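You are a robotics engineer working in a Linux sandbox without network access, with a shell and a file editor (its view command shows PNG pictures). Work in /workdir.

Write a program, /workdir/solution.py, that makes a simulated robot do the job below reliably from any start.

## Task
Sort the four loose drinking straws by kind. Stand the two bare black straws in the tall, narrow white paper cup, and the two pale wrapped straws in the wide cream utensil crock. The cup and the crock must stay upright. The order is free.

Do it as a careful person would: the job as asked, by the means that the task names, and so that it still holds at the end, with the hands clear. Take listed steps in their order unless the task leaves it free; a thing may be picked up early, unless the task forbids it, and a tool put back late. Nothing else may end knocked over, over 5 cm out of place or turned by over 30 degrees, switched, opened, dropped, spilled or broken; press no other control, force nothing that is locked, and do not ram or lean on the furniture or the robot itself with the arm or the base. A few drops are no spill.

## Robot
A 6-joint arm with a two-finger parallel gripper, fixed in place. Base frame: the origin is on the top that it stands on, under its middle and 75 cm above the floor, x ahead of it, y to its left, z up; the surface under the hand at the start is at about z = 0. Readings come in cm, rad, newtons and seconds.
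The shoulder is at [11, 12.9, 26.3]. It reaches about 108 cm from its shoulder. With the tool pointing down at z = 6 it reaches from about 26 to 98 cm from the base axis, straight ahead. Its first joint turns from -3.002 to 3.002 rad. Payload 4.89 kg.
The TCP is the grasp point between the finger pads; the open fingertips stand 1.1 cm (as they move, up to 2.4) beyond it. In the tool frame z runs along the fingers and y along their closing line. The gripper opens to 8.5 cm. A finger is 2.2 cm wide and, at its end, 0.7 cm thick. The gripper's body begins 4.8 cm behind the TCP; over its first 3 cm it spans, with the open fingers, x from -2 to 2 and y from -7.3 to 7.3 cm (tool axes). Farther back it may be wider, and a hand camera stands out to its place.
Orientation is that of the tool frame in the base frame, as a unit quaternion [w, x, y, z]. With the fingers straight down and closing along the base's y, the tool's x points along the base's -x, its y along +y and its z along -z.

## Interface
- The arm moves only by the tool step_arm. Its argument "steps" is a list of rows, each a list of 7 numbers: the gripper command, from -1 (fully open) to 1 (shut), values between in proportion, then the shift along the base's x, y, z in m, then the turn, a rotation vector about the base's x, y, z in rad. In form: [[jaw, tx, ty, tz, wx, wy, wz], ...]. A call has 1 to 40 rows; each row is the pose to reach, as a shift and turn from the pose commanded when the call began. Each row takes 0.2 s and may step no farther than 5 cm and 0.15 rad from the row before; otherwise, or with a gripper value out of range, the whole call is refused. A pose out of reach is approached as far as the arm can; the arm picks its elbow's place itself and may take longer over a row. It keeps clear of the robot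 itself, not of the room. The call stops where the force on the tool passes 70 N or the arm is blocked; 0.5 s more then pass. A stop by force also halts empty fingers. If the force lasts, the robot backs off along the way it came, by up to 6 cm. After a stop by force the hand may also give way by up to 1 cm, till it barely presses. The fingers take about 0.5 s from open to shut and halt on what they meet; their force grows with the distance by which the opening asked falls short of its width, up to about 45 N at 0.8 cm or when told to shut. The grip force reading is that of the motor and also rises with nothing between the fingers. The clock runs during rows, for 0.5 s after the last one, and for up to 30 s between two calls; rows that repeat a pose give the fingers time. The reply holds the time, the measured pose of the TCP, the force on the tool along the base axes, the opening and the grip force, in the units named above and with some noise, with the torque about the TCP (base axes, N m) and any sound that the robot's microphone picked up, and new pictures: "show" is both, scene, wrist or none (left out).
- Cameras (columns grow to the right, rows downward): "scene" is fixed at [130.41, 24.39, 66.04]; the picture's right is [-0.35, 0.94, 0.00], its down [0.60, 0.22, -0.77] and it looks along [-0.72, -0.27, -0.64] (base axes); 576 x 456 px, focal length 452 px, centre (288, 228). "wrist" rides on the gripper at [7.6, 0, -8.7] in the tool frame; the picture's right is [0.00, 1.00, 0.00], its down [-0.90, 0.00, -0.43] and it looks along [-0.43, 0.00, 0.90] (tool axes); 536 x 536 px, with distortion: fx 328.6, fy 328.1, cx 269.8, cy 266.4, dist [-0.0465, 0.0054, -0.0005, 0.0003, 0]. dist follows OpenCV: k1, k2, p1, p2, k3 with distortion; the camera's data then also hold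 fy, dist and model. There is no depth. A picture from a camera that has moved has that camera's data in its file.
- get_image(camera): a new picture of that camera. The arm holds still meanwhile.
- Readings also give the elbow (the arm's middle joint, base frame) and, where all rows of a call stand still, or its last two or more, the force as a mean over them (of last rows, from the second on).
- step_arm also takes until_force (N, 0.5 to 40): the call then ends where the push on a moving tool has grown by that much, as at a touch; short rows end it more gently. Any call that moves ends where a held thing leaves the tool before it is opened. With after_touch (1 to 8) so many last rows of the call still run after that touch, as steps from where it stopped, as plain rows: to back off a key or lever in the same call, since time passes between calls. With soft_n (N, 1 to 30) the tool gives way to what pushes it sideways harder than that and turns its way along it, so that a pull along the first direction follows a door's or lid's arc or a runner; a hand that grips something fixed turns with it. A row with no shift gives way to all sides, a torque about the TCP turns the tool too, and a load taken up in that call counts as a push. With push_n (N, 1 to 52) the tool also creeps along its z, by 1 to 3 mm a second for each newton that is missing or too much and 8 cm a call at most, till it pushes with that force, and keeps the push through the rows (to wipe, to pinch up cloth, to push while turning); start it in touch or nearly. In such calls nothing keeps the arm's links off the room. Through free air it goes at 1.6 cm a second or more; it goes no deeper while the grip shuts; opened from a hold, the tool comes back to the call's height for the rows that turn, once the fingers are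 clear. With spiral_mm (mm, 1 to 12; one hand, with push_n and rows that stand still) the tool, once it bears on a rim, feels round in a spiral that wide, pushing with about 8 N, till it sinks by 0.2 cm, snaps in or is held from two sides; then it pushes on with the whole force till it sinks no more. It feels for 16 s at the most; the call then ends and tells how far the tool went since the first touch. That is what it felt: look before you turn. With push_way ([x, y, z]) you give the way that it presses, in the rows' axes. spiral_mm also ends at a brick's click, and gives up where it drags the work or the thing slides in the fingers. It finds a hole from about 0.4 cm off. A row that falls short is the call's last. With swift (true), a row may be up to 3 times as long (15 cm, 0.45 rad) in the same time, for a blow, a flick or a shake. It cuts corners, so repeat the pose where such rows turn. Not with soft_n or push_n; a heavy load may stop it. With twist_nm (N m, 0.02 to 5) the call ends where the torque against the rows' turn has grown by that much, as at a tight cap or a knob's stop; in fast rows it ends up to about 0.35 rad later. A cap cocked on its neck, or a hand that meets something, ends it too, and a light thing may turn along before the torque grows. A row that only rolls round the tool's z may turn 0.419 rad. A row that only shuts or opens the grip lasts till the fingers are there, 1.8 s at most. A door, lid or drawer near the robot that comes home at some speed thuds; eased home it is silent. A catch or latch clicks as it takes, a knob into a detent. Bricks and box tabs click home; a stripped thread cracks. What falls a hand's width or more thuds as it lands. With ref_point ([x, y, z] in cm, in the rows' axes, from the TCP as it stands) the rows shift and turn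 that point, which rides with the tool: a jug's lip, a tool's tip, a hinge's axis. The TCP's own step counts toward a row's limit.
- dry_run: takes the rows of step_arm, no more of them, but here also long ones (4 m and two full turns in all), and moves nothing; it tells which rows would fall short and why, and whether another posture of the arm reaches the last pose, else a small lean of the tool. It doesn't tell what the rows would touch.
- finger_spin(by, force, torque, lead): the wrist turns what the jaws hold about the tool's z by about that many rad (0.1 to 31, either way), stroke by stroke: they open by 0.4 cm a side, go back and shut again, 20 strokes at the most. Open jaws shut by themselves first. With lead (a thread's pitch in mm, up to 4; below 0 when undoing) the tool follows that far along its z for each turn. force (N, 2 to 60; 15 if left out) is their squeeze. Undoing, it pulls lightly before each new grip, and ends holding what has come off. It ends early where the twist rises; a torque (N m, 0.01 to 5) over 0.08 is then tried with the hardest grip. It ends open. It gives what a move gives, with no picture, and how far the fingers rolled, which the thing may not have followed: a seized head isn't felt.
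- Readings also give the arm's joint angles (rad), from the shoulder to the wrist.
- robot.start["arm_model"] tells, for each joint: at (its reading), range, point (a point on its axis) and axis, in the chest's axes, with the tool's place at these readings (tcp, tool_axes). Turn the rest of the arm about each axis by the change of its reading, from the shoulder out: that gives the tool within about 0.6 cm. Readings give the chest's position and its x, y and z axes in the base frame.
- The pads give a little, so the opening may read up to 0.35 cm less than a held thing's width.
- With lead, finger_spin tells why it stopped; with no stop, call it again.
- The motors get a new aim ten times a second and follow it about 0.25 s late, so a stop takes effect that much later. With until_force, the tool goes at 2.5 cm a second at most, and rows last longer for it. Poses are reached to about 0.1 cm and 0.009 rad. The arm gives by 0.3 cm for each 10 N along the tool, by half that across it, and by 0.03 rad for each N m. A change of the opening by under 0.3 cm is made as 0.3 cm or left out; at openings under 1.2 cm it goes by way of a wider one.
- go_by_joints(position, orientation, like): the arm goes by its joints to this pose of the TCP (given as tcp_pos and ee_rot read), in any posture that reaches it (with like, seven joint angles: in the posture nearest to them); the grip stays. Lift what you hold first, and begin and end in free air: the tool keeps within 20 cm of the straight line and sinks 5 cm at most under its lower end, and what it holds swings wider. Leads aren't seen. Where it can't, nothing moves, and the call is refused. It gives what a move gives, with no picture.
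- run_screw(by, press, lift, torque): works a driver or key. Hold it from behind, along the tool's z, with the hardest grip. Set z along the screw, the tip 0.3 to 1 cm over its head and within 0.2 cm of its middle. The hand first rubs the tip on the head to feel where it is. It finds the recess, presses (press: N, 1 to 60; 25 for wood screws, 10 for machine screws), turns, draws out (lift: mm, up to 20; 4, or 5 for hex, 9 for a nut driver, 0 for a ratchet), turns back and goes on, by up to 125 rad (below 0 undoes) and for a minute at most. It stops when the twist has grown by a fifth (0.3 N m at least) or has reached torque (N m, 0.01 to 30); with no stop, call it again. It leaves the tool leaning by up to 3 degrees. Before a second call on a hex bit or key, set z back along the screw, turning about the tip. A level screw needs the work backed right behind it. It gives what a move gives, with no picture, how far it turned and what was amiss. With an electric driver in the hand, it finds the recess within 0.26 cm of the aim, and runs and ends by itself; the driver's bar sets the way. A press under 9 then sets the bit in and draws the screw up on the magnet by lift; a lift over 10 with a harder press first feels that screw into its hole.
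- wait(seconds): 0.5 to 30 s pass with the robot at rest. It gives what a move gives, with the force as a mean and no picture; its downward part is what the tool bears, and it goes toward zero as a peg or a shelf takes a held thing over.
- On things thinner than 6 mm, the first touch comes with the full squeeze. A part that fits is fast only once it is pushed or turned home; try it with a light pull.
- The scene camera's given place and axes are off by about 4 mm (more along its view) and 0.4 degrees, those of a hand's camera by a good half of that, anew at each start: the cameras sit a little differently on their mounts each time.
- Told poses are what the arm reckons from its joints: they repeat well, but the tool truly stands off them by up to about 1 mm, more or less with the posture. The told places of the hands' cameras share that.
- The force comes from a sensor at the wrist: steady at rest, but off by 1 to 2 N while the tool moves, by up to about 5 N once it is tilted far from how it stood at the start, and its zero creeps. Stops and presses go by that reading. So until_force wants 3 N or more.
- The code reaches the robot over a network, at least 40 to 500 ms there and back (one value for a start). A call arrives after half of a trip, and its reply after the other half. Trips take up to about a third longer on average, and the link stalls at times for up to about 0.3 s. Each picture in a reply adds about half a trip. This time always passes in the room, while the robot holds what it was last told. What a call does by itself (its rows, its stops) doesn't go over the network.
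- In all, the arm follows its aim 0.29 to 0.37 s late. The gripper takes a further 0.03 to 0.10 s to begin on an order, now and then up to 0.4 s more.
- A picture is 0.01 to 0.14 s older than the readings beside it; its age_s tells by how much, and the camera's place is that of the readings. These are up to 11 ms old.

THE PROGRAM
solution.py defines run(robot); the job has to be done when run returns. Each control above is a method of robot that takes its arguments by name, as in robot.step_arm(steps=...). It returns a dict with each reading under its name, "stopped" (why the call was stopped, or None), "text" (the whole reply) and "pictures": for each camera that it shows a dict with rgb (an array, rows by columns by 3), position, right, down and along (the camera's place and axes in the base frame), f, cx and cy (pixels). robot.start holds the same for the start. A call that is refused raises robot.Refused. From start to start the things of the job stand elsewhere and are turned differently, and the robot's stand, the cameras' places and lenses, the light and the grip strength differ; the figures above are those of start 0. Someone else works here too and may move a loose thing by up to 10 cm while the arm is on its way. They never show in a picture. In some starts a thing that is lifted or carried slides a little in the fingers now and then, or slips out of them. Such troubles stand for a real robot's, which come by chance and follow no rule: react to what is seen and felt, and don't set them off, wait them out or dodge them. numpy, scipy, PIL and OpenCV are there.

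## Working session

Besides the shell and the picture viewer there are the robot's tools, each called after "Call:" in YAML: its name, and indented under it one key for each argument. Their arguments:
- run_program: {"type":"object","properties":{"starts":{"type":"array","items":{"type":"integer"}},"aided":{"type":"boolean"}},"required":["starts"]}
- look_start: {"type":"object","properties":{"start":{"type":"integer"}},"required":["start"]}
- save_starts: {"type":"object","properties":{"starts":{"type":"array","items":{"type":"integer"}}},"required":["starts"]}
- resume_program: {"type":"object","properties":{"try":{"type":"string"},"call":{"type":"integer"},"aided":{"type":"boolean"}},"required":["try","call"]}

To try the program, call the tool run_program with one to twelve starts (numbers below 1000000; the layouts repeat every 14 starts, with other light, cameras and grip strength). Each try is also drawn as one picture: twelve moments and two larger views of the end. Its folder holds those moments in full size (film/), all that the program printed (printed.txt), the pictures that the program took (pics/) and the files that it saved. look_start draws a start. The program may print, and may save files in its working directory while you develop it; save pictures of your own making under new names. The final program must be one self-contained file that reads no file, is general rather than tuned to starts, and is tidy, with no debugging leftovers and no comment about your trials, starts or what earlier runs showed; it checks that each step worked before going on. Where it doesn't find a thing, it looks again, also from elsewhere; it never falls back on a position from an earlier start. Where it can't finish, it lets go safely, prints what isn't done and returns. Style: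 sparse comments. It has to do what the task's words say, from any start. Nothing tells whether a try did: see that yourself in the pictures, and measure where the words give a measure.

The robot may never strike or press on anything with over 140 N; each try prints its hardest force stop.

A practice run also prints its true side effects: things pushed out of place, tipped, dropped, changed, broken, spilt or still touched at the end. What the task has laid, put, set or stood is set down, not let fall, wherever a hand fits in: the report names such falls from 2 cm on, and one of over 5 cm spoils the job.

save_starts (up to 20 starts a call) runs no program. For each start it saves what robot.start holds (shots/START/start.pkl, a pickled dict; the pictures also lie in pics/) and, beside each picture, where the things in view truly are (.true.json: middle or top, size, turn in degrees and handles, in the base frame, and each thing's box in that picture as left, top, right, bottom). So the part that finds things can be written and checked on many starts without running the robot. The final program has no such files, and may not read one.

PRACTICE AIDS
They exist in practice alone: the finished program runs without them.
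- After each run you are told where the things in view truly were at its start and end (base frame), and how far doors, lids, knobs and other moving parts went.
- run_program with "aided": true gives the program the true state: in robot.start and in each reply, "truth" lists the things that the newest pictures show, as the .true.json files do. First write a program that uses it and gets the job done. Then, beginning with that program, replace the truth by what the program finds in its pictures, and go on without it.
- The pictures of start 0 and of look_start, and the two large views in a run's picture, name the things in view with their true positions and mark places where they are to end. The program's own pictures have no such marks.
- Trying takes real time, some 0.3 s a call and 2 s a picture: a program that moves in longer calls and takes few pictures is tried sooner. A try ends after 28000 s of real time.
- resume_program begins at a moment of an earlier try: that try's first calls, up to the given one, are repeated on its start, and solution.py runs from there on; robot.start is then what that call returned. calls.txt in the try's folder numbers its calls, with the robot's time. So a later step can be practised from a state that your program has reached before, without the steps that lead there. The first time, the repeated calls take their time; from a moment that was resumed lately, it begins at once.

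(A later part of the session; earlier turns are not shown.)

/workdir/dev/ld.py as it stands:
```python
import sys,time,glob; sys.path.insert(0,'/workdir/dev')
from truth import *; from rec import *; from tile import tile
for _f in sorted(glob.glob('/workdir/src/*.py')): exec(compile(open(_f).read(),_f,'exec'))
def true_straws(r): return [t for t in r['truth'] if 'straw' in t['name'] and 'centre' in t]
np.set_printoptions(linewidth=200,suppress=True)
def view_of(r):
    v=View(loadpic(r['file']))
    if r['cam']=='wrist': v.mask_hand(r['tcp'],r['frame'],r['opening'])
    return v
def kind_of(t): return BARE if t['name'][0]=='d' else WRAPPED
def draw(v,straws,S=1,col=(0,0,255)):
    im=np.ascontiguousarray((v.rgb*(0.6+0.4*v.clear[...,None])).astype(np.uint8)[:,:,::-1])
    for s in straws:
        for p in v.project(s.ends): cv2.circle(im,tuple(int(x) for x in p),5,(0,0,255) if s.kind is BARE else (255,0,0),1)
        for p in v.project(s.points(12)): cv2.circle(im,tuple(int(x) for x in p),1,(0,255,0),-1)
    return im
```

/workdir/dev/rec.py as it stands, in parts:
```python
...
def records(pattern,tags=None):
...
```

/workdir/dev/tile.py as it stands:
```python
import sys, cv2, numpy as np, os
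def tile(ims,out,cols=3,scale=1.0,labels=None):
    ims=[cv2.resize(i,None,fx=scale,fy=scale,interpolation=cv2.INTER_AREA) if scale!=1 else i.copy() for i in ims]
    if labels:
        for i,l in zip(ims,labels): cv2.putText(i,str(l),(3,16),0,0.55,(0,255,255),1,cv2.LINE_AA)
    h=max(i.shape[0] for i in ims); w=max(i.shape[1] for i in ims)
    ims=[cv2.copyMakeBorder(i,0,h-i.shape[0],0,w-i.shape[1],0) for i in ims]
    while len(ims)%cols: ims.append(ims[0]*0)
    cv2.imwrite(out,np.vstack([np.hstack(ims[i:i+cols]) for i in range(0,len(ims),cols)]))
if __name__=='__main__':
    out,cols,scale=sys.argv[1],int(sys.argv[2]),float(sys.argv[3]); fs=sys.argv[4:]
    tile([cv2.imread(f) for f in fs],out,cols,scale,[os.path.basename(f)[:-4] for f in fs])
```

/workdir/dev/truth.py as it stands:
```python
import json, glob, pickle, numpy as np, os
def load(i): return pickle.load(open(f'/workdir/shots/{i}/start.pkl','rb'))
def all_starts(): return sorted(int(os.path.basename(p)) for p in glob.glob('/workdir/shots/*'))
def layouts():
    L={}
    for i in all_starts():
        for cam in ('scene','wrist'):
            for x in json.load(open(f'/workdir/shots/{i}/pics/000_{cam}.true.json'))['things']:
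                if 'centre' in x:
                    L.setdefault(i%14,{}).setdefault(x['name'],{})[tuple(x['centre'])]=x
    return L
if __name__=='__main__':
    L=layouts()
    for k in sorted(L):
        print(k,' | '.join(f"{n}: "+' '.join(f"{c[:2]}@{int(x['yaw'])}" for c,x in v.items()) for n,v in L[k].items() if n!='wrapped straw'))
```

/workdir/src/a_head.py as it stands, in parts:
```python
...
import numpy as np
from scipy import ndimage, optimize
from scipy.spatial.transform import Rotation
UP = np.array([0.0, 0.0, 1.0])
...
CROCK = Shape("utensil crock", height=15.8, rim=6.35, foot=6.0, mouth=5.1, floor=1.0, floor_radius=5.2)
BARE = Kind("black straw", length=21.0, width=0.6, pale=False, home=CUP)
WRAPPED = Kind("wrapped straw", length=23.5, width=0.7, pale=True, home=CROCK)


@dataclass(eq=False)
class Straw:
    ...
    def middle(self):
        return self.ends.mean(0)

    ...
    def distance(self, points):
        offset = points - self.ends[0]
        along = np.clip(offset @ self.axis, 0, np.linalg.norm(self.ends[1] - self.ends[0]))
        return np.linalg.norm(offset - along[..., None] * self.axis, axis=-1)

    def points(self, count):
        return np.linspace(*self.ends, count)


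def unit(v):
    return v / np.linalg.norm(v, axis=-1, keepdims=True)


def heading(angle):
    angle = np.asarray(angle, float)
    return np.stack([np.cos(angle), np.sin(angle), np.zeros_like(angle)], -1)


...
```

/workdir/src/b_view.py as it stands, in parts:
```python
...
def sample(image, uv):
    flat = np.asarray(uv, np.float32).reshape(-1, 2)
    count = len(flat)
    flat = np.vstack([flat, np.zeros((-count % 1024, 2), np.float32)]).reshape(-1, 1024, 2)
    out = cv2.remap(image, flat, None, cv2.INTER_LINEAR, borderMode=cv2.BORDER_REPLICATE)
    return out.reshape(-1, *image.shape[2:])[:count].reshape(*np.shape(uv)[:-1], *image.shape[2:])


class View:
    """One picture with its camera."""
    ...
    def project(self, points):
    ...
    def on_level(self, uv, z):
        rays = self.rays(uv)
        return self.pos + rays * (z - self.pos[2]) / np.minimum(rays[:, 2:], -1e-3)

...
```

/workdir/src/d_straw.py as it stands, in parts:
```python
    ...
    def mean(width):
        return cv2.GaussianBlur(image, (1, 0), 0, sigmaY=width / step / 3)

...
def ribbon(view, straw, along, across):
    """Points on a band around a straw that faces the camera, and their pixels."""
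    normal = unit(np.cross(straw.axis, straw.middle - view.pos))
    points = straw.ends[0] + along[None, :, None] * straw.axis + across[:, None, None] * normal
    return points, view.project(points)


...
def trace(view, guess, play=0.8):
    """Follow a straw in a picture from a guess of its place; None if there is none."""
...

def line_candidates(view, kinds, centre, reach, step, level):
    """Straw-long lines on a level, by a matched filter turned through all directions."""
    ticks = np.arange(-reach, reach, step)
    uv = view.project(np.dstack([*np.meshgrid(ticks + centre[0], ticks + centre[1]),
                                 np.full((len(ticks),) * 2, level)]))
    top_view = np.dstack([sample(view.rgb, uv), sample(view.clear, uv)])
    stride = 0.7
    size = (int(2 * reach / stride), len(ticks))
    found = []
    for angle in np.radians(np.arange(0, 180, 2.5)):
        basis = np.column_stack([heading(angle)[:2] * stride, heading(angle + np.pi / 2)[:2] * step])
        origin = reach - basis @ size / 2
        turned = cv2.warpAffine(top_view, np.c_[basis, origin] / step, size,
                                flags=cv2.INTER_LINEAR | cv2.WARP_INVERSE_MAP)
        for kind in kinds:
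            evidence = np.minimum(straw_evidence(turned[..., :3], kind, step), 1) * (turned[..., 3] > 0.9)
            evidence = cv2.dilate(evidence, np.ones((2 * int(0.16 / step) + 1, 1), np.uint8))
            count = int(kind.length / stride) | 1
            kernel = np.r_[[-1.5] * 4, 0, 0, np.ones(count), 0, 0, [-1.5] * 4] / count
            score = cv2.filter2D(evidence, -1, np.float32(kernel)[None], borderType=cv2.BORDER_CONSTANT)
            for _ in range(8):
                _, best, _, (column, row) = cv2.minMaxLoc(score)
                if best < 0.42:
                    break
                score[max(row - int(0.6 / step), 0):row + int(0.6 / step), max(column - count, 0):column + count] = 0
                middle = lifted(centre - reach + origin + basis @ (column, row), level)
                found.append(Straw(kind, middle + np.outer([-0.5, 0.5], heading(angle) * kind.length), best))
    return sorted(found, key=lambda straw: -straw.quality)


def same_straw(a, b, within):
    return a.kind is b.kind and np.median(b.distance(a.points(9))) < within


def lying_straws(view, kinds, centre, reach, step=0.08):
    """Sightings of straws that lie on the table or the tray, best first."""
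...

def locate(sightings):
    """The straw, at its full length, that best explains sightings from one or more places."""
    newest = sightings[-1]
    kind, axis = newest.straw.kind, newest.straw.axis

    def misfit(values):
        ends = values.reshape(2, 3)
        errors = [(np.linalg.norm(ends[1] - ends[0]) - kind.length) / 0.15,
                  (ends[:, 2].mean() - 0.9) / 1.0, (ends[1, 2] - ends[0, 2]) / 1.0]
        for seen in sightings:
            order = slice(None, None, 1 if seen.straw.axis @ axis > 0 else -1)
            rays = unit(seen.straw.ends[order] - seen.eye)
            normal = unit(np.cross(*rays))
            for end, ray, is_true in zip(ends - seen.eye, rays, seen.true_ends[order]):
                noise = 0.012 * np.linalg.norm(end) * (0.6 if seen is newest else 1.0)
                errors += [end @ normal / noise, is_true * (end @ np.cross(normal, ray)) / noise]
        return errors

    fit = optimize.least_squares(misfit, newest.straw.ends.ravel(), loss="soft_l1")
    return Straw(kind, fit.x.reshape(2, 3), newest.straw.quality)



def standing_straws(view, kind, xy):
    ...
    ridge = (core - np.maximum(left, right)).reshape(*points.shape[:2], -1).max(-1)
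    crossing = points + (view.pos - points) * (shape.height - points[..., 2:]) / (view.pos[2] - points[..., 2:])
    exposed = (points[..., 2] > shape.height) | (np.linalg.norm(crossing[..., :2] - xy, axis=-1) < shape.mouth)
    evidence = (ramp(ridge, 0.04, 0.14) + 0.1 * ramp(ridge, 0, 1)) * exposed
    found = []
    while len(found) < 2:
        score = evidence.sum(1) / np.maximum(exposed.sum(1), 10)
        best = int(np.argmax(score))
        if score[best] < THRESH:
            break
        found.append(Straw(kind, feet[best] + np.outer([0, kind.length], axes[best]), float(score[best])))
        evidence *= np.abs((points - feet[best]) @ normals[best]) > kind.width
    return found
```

```bash
cd /workdir && python dev/t5.py '008_*' survey,pregrasp,fallen,fallen_pre 1 2>&1 | cut -c1-220 | tail -40; cat dev/slid.py; python dev/slid.py 2>&1 | tail -30
```

```text
008_start13/023 ['extra w [ 54. -37.   1.] q1.00 [True, True]']
008_start13/044 ['extra w [ 54. -23.   1.] q1.00 [True, True]']
008_start13/090 ['extra w [61. -0.  1.] q1.00 [True, True]']
008_start17/023 ['extra b [ 55. -16.   1.] q1.00 [True, True]', 'extra b [ 55. -16.   1.] q1.00 [True, True]']
008_start17/049 ['extra b [ 34. -39.   1.] q1.00 [True, True]']
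008_start17/069 ['extra b [ 34. -39.   1.] q1.00 [False, True]']
008_start22/048 ['extra b [72. -8.  0.] q0.98 [True, True]']
008_start33/046 ['extra w [75. 19.  1.] q1.00 [True, True]']
008_start33/050 ['extra w [75.  5.  1.] q1.00 [True, True]', 'extra b [75.  5.  0.] q0.90 [True, True]', 'extra w [75.  5.  1.] q1.00 [True, True]', 'extra w [75.  5.  1.] q1.00 [True, True]']
008_start9/023 ['extra w [50.  2.  1.] q1.00 [True, True]']
008_start9/026 ['extra w [ 50. -12.   1.] q1.00 [True, False]']
008_start9/043 ['miss d [53.9, -38.8, 0.3] vis 1.0', 'extra w [50.  2.  1.] q1.00 [True, True]', 'extra w [50.  2.  1.] q0.99 [True, True]']
008_start9/046 ['extra w [ 50. -12.   1.] q1.00 [False, True]']
008_start9/084 ['extra w [48. -2.  0.] q1.00 [True, True]']
224 xy,z,yaw,q: med [0.29 0.14 0.15 1.  ] max [2.23 3.52 2.64 1.  ] minq 0.85 time 0.62
import sys,re,glob,numpy as np
for f in sorted(glob.glob(sys.argv[1]+'*/log.txt')):
    out=[];cur=[]
    for l in open(f):
        m=re.search(r'^\s+(lift|pre|over|in) t \S+ open (\S+) mid .*? d \[(.*?)\] \[.*?\] (\S+) (\S+)',l)
        if m:
            d=np.array(m[3].split(),float)
            if np.linalg.norm(d[[0,2]])>0.25: out.append(f"{m[1]}:{d.tolist()}t{m[5]}")
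    print(f.split('/')[1],' '.join(out))
Traceback (most recent call last):
  File "/workdir/dev/slid.py", line 2, in <module>
    for f in sorted(glob.glob(sys.argv[1]+'*/log.txt')):
                              ~~~~~~~~^^^
IndexError: list index out of range
```

```bash
cd /workdir && sed -i 's/score\[best\] < THRESH/score[best] < 0.65/' src/d_straw.py && python dev/slid.py runs/00[67] | grep : ; cat > dev/t12.py <<'EOF'
exec(open('/workdir/dev/ld.py').read())
ims=[]
for r in records('008_*'):
    if r['name'] in ('008_start33/050','008_start9/043','008_start22/048'):
        v=view_of(r); c=v.on_level([[268,190]],0.9)[0]
        f=lying_straws(v,(BARE,WRAPPED),c,36)
        for s in f:
            _,uv=ribbon(v,s.straw,np.arange(1,10,.2),np.arange(-1,1.01,.2))
            print(r['name'],s.straw.kind.name,s.straw.ends.round(1).tolist(),round(s.straw.quality,2),np.median(sample(v.rgb,uv).mean(-1),1).round(),np.median(sample(v.rgb,uv)[5],0))
        ims.append(draw(v,[s.straw for s in f]))
tile(ims,'dev/t.png',3,1.0)
EOF
python dev/t12.py
```

```text
006_start16 pre:[-0.26, 0.03, 0.07]t81 over:[-0.28, 0.02, 0.05]t82 in:[-0.3, 0.01, 0.05]t81
006_start19 in:[-0.25, 0.02, -0.07]t78
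006_start7 pre:[-0.23, -0.02, 0.11]t80
007_start21 pre:[-0.26, -0.16, 0.02]t81 pre:[-0.25, -0.07, -0.08]t78
007_start27 in:[-0.38, 0.11, -0.13]t81
008_start22/048 black straw [[63.3, 1.4, 0.9], [59.2, 23.3, 0.9]] 0.99 [37. 37. 38. 38. 42. 57. 38. 33. 34. 37. 39.] [51.789062 56.691406 63.414062]
008_start22/048 black straw [[80.3, -10.6, 0.9], [62.5, -3.2, 0.8]] 0.98 [39. 34. 29. 21. 37. 54. 45. 45. 49. 50. 50.] [48.68164  53.304688 59.38379 ]
008_start22/048 black straw [[79.9, -10.0, 1.3], [62.5, -2.7, 1.2]] 0.97 [39. 35. 30. 21. 34. 54. 46. 45. 49. 51. 51.] [48.291992 53.378906 59.466797]
008_start33/050 wrapped straw [[63.5, 5.0, 1.1], [86.6, 4.9, 1.0]] 1.0 [190. 167. 108. 156. 222. 237. 225. 209. 211. 210. 210.] [240.15234 237.60352 235.15625]
008_start33/050 black straw [[62.7, -26.0, 0.9], [77.1, -11.5, 0.9]] 1.0 [59. 56. 51. 48. 45. 90. 54. 56. 59. 62. 64.] [86.84375 89.52344 93.66797]
008_start33/050 black straw [[64.7, 4.2, 0.9], [85.1, 4.2, 0.8]] 0.9 [206. 204. 201. 192. 167. 108. 157. 223. 237. 223. 207.] [121.03125  110.49219   90.828125]
008_start33/050 wrapped straw [[86.1, 4.2, 1.4], [63.5, 5.6, 0.6]] 1.0 [209. 209. 206. 206. 230. 234. 192. 131. 132. 179. 195.] [236.05469 234.14648 233.14062]
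008_start33/050 wrapped straw [[63.4, 4.9, 1.1], [87.5, 6.3, 0.1]] 1.0 [191. 169. 111. 152. 217. 237. 229. 209. 210. 210. 209.] [239.94727 237.06836 235.05664]
008_start33/050 wrapped straw [[63.5, 4.4, 1.5], [87.2, 5.7, 0.4]] 1.0 [192. 171. 112. 149. 219. 238. 228. 209. 210. 210. 210.] [239.9082  237.13672 235.32422]
008_start9/043 wrapped straw [[38.2, -12.4, 1.0], [61.7, -12.3, 1.0]] 0.99 [211. 196. 178. 210. 250. 254. 251. 226. 221. 224. 226.] [254.60938 254.94727 253.10938]
008_start9/043 wrapped straw [[38.2, 1.6, 1.0], [61.7, 1.7, 1.0]] 0.99 [207. 195. 162. 192. 246. 254. 249. 221. 217. 218. 220.] [254.625   254.89844 252.59375]
008_start9/043 black straw [[62.6, -39.3, 0.9], [44.4, -29.2, 0.9]] 0.99 [62. 61. 60. 57. 60. 77. 58. 57. 61. 64. 67.] [72.17969 76.4707  82.33594]
008_start9/043 wrapped straw [[38.2, 1.5, 1.2], [62.0, 2.3, 0.2]] 1.0 [207. 193. 160. 198. 248. 254. 247. 219. 218. 218. 220.] [254.78027 254.94922 252.39844]
008_start9/043 wrapped straw [[61.7, 1.6, 1.1], [38.1, 2.3, 0.2]] 0.99 [228. 226. 224. 227. 251. 254. 243. 187. 178. 208. 222.] [254.36719 254.84961 253.71094]
```

View /workdir/dev/t.png

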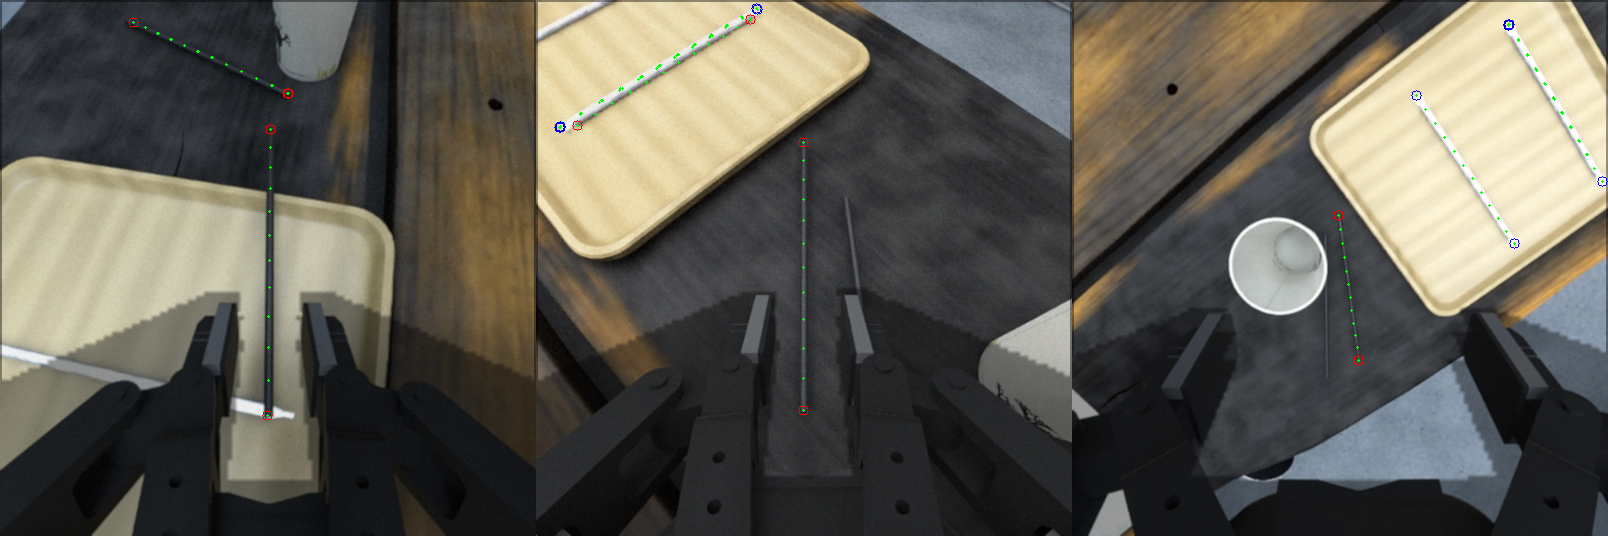

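```bash
cd /workdir && python - <<'EOF'
s=open('src/d_straw.py').read()
old=s[s.index("def same_straw"):s.index("def locate")]
new='''def runs_along(a, b, within):
    return np.median(b.distance(a.points(9))) < within


def lying_straws(view, centre, reach, step=0.08):
    """Sightings of the straws that lie on the table or the tray."""
    tried, found = [], []
    for guess in line_candidates(view, np.asarray(centre[:2]), reach, step):
        if len(tried) == 24 or any(other.kind is guess.kind and runs_along(guess, other, 0.6) for other in tried):
            continue
        tried.append(guess)
        seen = trace(view, guess)
        seen = seen and trace(view, seen.straw)
        if seen is None:
            continue
        seen.straw.ends = view.on_level(view.project(seen.straw.ends), LYING_Z)
        share = np.linalg.norm(np.diff(seen.straw.ends, axis=0)) / guess.kind.length
        shortest = 0.85 if all(seen.true_ends) else 0.55
        if any(seen.true_ends) and shortest < share < 1.15 and seen.straw.quality > 0.85:
            found.append(seen)
    # The shadow beside a wrapped straw can pass for a black one, so wrapped ones come first.
    kept = []
    for seen in sorted(found, key=lambda seen: (not seen.straw.kind.pale, -seen.straw.quality)):
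        if not any(runs_along(seen.straw, other.straw, 0.4 if other.straw.kind is seen.straw.kind else 1.1)
                   for other in kept):
            kept.append(seen)
    return kept


'''
s=s.replace(old,new)
s=s.replace("def line_candidates(view, kinds, centre, reach, step, level):","def line_candidates(view, centre, reach, step):")
s=s.replace("Straw-long lines on a level,","Straw-long lines on the table,")
s=s.replace("np.full((len(ticks),) * 2, level)","np.full((len(ticks),) * 2, LYING_Z)")
s=s.replace("for kind in kinds:","for kind in KINDS:")
s=s.replace("(column, row), level)","(column, row), LYING_Z)")
s=s.replace("ends[:, 2].mean() - 0.9)","ends[:, 2].mean() - LYING_Z)")
open('src/d_straw.py','w').write(s)
s=open('src/a_head.py').read()
s=s.replace('''pale=True, home=CROCK)
''','''pale=True, home=CROCK)
KINDS = (BARE, WRAPPED)
LYING_Z = 0.9
''')
s=s.replace("from scipy import ndimage, optimize","from scipy import optimize")
open('src/a_head.py','w').write(s)
s=open('dev/t5.py').read()
s=s.replace("lying_straws(v,(BARE,WRAPPED),c,36)","lying_straws(v,c,36)")
open('dev/t5.py','w').write(s)
EOF
cat > dev/t13.py <<'EOF'
exec(open('/workdir/dev/ld.py').read())
L=layouts(); T=[]
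ims=[];names=[]
for i in all_starts():
    st=load(i); v=View(st['pictures']['scene'])
    t0=time.time(); f=lying_straws(v,(55,-5),65,0.15); T.append(time.time()-t0)
    tr=[(k,np.array(c)) for n,k in (('drinking straw',BARE),('wrapped straw',WRAPPED)) for c in L[i%14].get(n,{})]
    out=[]
    for s in f:
        e=locate([s]); d=min(np.linalg.norm(e.middle[:2]-c[:2]) for k,c in tr if k is e.kind)
        out.append(f"{e.kind.name[0]}{d:.1f}" + (f"{e.middle.round()}" if d>3 else ''))
    print(i,' '.join(out),end=' | ' if i%2==0 else '\n')
print(np.mean(T))
EOF
cat > dev/t14.py <<'EOF'
exec(open('/workdir/dev/ld.py').read())
res={}
for r in records('00[67]_*',['lift','pre','over','in']):
    v=view_of(r); R=r['frame']
    c=[t for t in true_straws(r) if np.linalg.norm((np.array(t['centre'])-r['tcp'])@R-[4,0,7])<2.5]
    if not c: continue
    t=c[0]; k=kind_of(t); mid=np.array(t['centre'])
    d=unit(mid-(r['tcp']+R@[-0.9,0,2.1]))
    tl,y=np.radians(t['tilt']),np.radians(t['yaw'])
    opts=[sg*heading(y)*np.cos(tl)+s2*UP*np.sin(tl) for sg in (1,-1) for s2 in (1,-1)]
    d=max(opts,key=lambda o:o@d)
    tip=mid+d*k.length/2
    g=Straw(k,np.array([tip-d*16,tip]))
    s=trace(v,g,1.0)
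    if s is None: e=(np.nan,0,0)
    else: e=((s.straw.ends[1]-tip)@d,s.true_ends[1],s.straw.quality)
    res.setdefault((r['tag'],k.name),[]).append(e)
for k,e in res.items():
    e=np.array(e,float); ok=~np.isnan(e[:,0])
    print(k,len(e),'found',ok.sum(),'true end',e[ok,1].sum(),'err',np.percentile(e[ok,0],[0,5,25,50,75,95,100]).round(1) if ok.any() else None,'q',np.percentile(e[ok,2],[0,10,50]).round(2) if ok.any() else None)
EOF
(OMP_NUM_THREADS=1 python dev/t13.py > /tmp/a.txt 2>&1 & OMP_NUM_THREADS=1 python dev/t14.py > /tmp/b.txt 2>&1; wait); cat /tmp/a.txt /tmp/b.txt
```

```text
0 w0.5 w0.7 | 1 w0.4 w0.3 b0.5 b0.4
2 w0.4 w0.3 b0.3 b0.3 b37.2[ 86. -42.   1.] | 3 w1.4 w1.6
4 w0.3 w0.4 b0.4 | 5 w0.5 w0.4
6 w0.8 w0.9 | 7 w0.5 w0.6
8 w0.9 w0.8 b0.9 b1.0 | 9 w0.6 w0.5 b0.5 b0.6 b42.4[33. 33.  1.]
10 w0.7 w0.8 | 11 w1.2 w1.1 b1.2 b1.4
12 w0.5 w0.4 b0.2 b53.3[27. 19.  1.] b22.6[ 67. -52.   1.] | 13 w0.7 w0.7 b40.7[32.  4.  1.]
14 w0.5 w0.5 b0.4 b0.4 | 15 w1.6 w1.8 b1.8 b1.6
16 w0.7 w0.7 b0.6 b0.6 | 17 w1.1 w1.0 b1.2 b1.2
18 w0.4 w0.4 | 19 w0.8 w0.7 b0.9 b0.9 b45.2[57. 53.  1.]
20 w1.4 w1.2 b1.0 | 21 w0.6 w0.6 b0.7 b0.6
22 w1.9 w2.1 b1.7 b1.9 | 23 w0.7 w0.5
24 w0.8 w0.7 b0.7 | 25 w1.4 w1.4 b1.4
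26 w0.5 w0.5 b0.4 b0.3 b23.1[ 67. -52.   1.] | 27 w0.4 w0.4 b0.4
28 w1.3 w1.2 b1.2 b1.3 b27.9[90. 14.  1.] | 29 w1.0 w1.2 b1.4 b1.3
30 w0.6 w0.5 b0.6 b0.6 | 31 w0.8 w0.8 b0.9 b0.9
32 w0.4 w0.4 | 33 w0.7 w0.6 b0.5 b45.6[30. 10.  1.]
34 w1.7 w1.6 | 35 w1.4 w1.4 b1.4 b38.5[ 96. -35.   1.]
36 w0.4 b0.4 b0.5 | 37 w0.9 w1.0 b0.8 b0.8 b34.7[ 72. -47.   1.] b47.0[ 70. -62.   1.]
38 w0.3 w0.4 b0.1 | 39 w1.3 w1.3
40 w0.3 w0.2 b0.2 b0.3 | 41 w0.7 w0.6 b0.8 b0.9
42 w1.4 w1.3 | 43 w0.2 w0.2 b28.5[ 97. -17.   1.]
44 w0.7 w0.7 b0.5 b0.5 | 45 w1.1 w1.0 b1.1 b1.1
46 w1.8 w1.4 b1.2 | 47 w0.3 w0.4 b0.4 b0.3 b91.5[ -8. -41.   1.] b46.1[ 95. -44.   1.]
48 w0.6 w0.5 b0.5 b0.5 | 49 w0.2 w0.3 b0.3 b0.2
50 w0.9 w1.1 b0.7 b0.6 | 51 w0.0 w0.0 b0.2 b0.2
52 w0.6 w0.7 b0.6 b0.5 | 53 w0.7 w0.8
54 w0.3 w0.5 b0.5 | 55 w0.4 w0.5
56 w0.9 w1.0 | 57 w1.0 w1.1 b0.7 b0.7
58 w1.5 w1.3 b1.4 b1.2 b26.5[ 71. -39.   1.] | 59 w1.1 w1.2 b1.2 b1.2
0.8896289904912312
('lift', 'black straw') 46 found 46 true end 44.0 err [-0.9 -0.1  0.4  0.6  1.   1.3  1.4] q [0.85 0.95 0.99]
('pre', 'black straw') 46 found 42 true end 40.0 err [-0.2 -0.   0.3  0.6  0.8  1.7  2.9] q [0.86 0.93 0.98]
('over', 'black straw') 46 found 40 true end 38.0 err [0.1 0.1 0.4 0.5 0.7 0.9 1. ] q [0.79 0.88 0.97]
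('in', 'black straw') 46 found 45 true end 45.0 err [-2.9 -1.4 -1.  -0.8 -0.4  0.2  0.4] q [0.91 0.95 0.99]
('lift', 'wrapped straw') 45 found 45 true end 45.0 err [-0.6 -0.4  0.2  0.4  0.6  0.9  1.2] q [0.9 1.  1. ]
('pre', 'wrapped straw') 44 found 42 true end 42.0 err [-7.4 -7.3 -7.2 -7.   0.1  0.4  0.4] q [0.71 0.79 0.95]
('over', 'wrapped straw') 44 found 42 true end 42.0 err [-5.6 -5.4 -5.1 -4.9 -4.7 -0.   0.4] q [0.83 0.94 1.  ]
('in', 'wrapped straw') 44 found 41 true end 41.0 err [-4.  -3.9 -3.5 -0.8  0.1  0.5  0.7] q [0.79 0.85 0.93]
```

```bash
cd /workdir && python dev/tile.py dev/t.png 4 0.7 $(for i in 0 1 2 3 4 8 9 10 11 12 13 5; do echo shots/$i/pics/000_scene.png; done); grep -h "vessel" runs/007_start2[0-4]/log.txt | awk '{print $0}' | sed 's/.*\] \(0\.[0-9]*\) .*/\1/' | tr '\n' ' '
```

```text
0.79 0.83 0.8 0.82 0.49 0.76 0.78 0.45 0.81 0.79 0.71 0.77 0.83 0.69 0.81 0.87 0.58 0.71 0.28 0.58 0.69 0.27 0.87 0.82 0.64 0.8 0.78 0.65 0.74 0.82 0.63 0.51 0.18 0.55 0.7 0.22 0.81 0.8 0.78 0.79 0.75 0.74 0.81 0.85 0.77 0.82 0.47 0.73 0.75 0.54 0.81 0.85 0.75 0.76 0.79 0.72 0.78 0.86 0.76 0.8 0.21 0.73 0.76 0.22 0.81 0.85 0.69 0.77 0.82 0.79 
```

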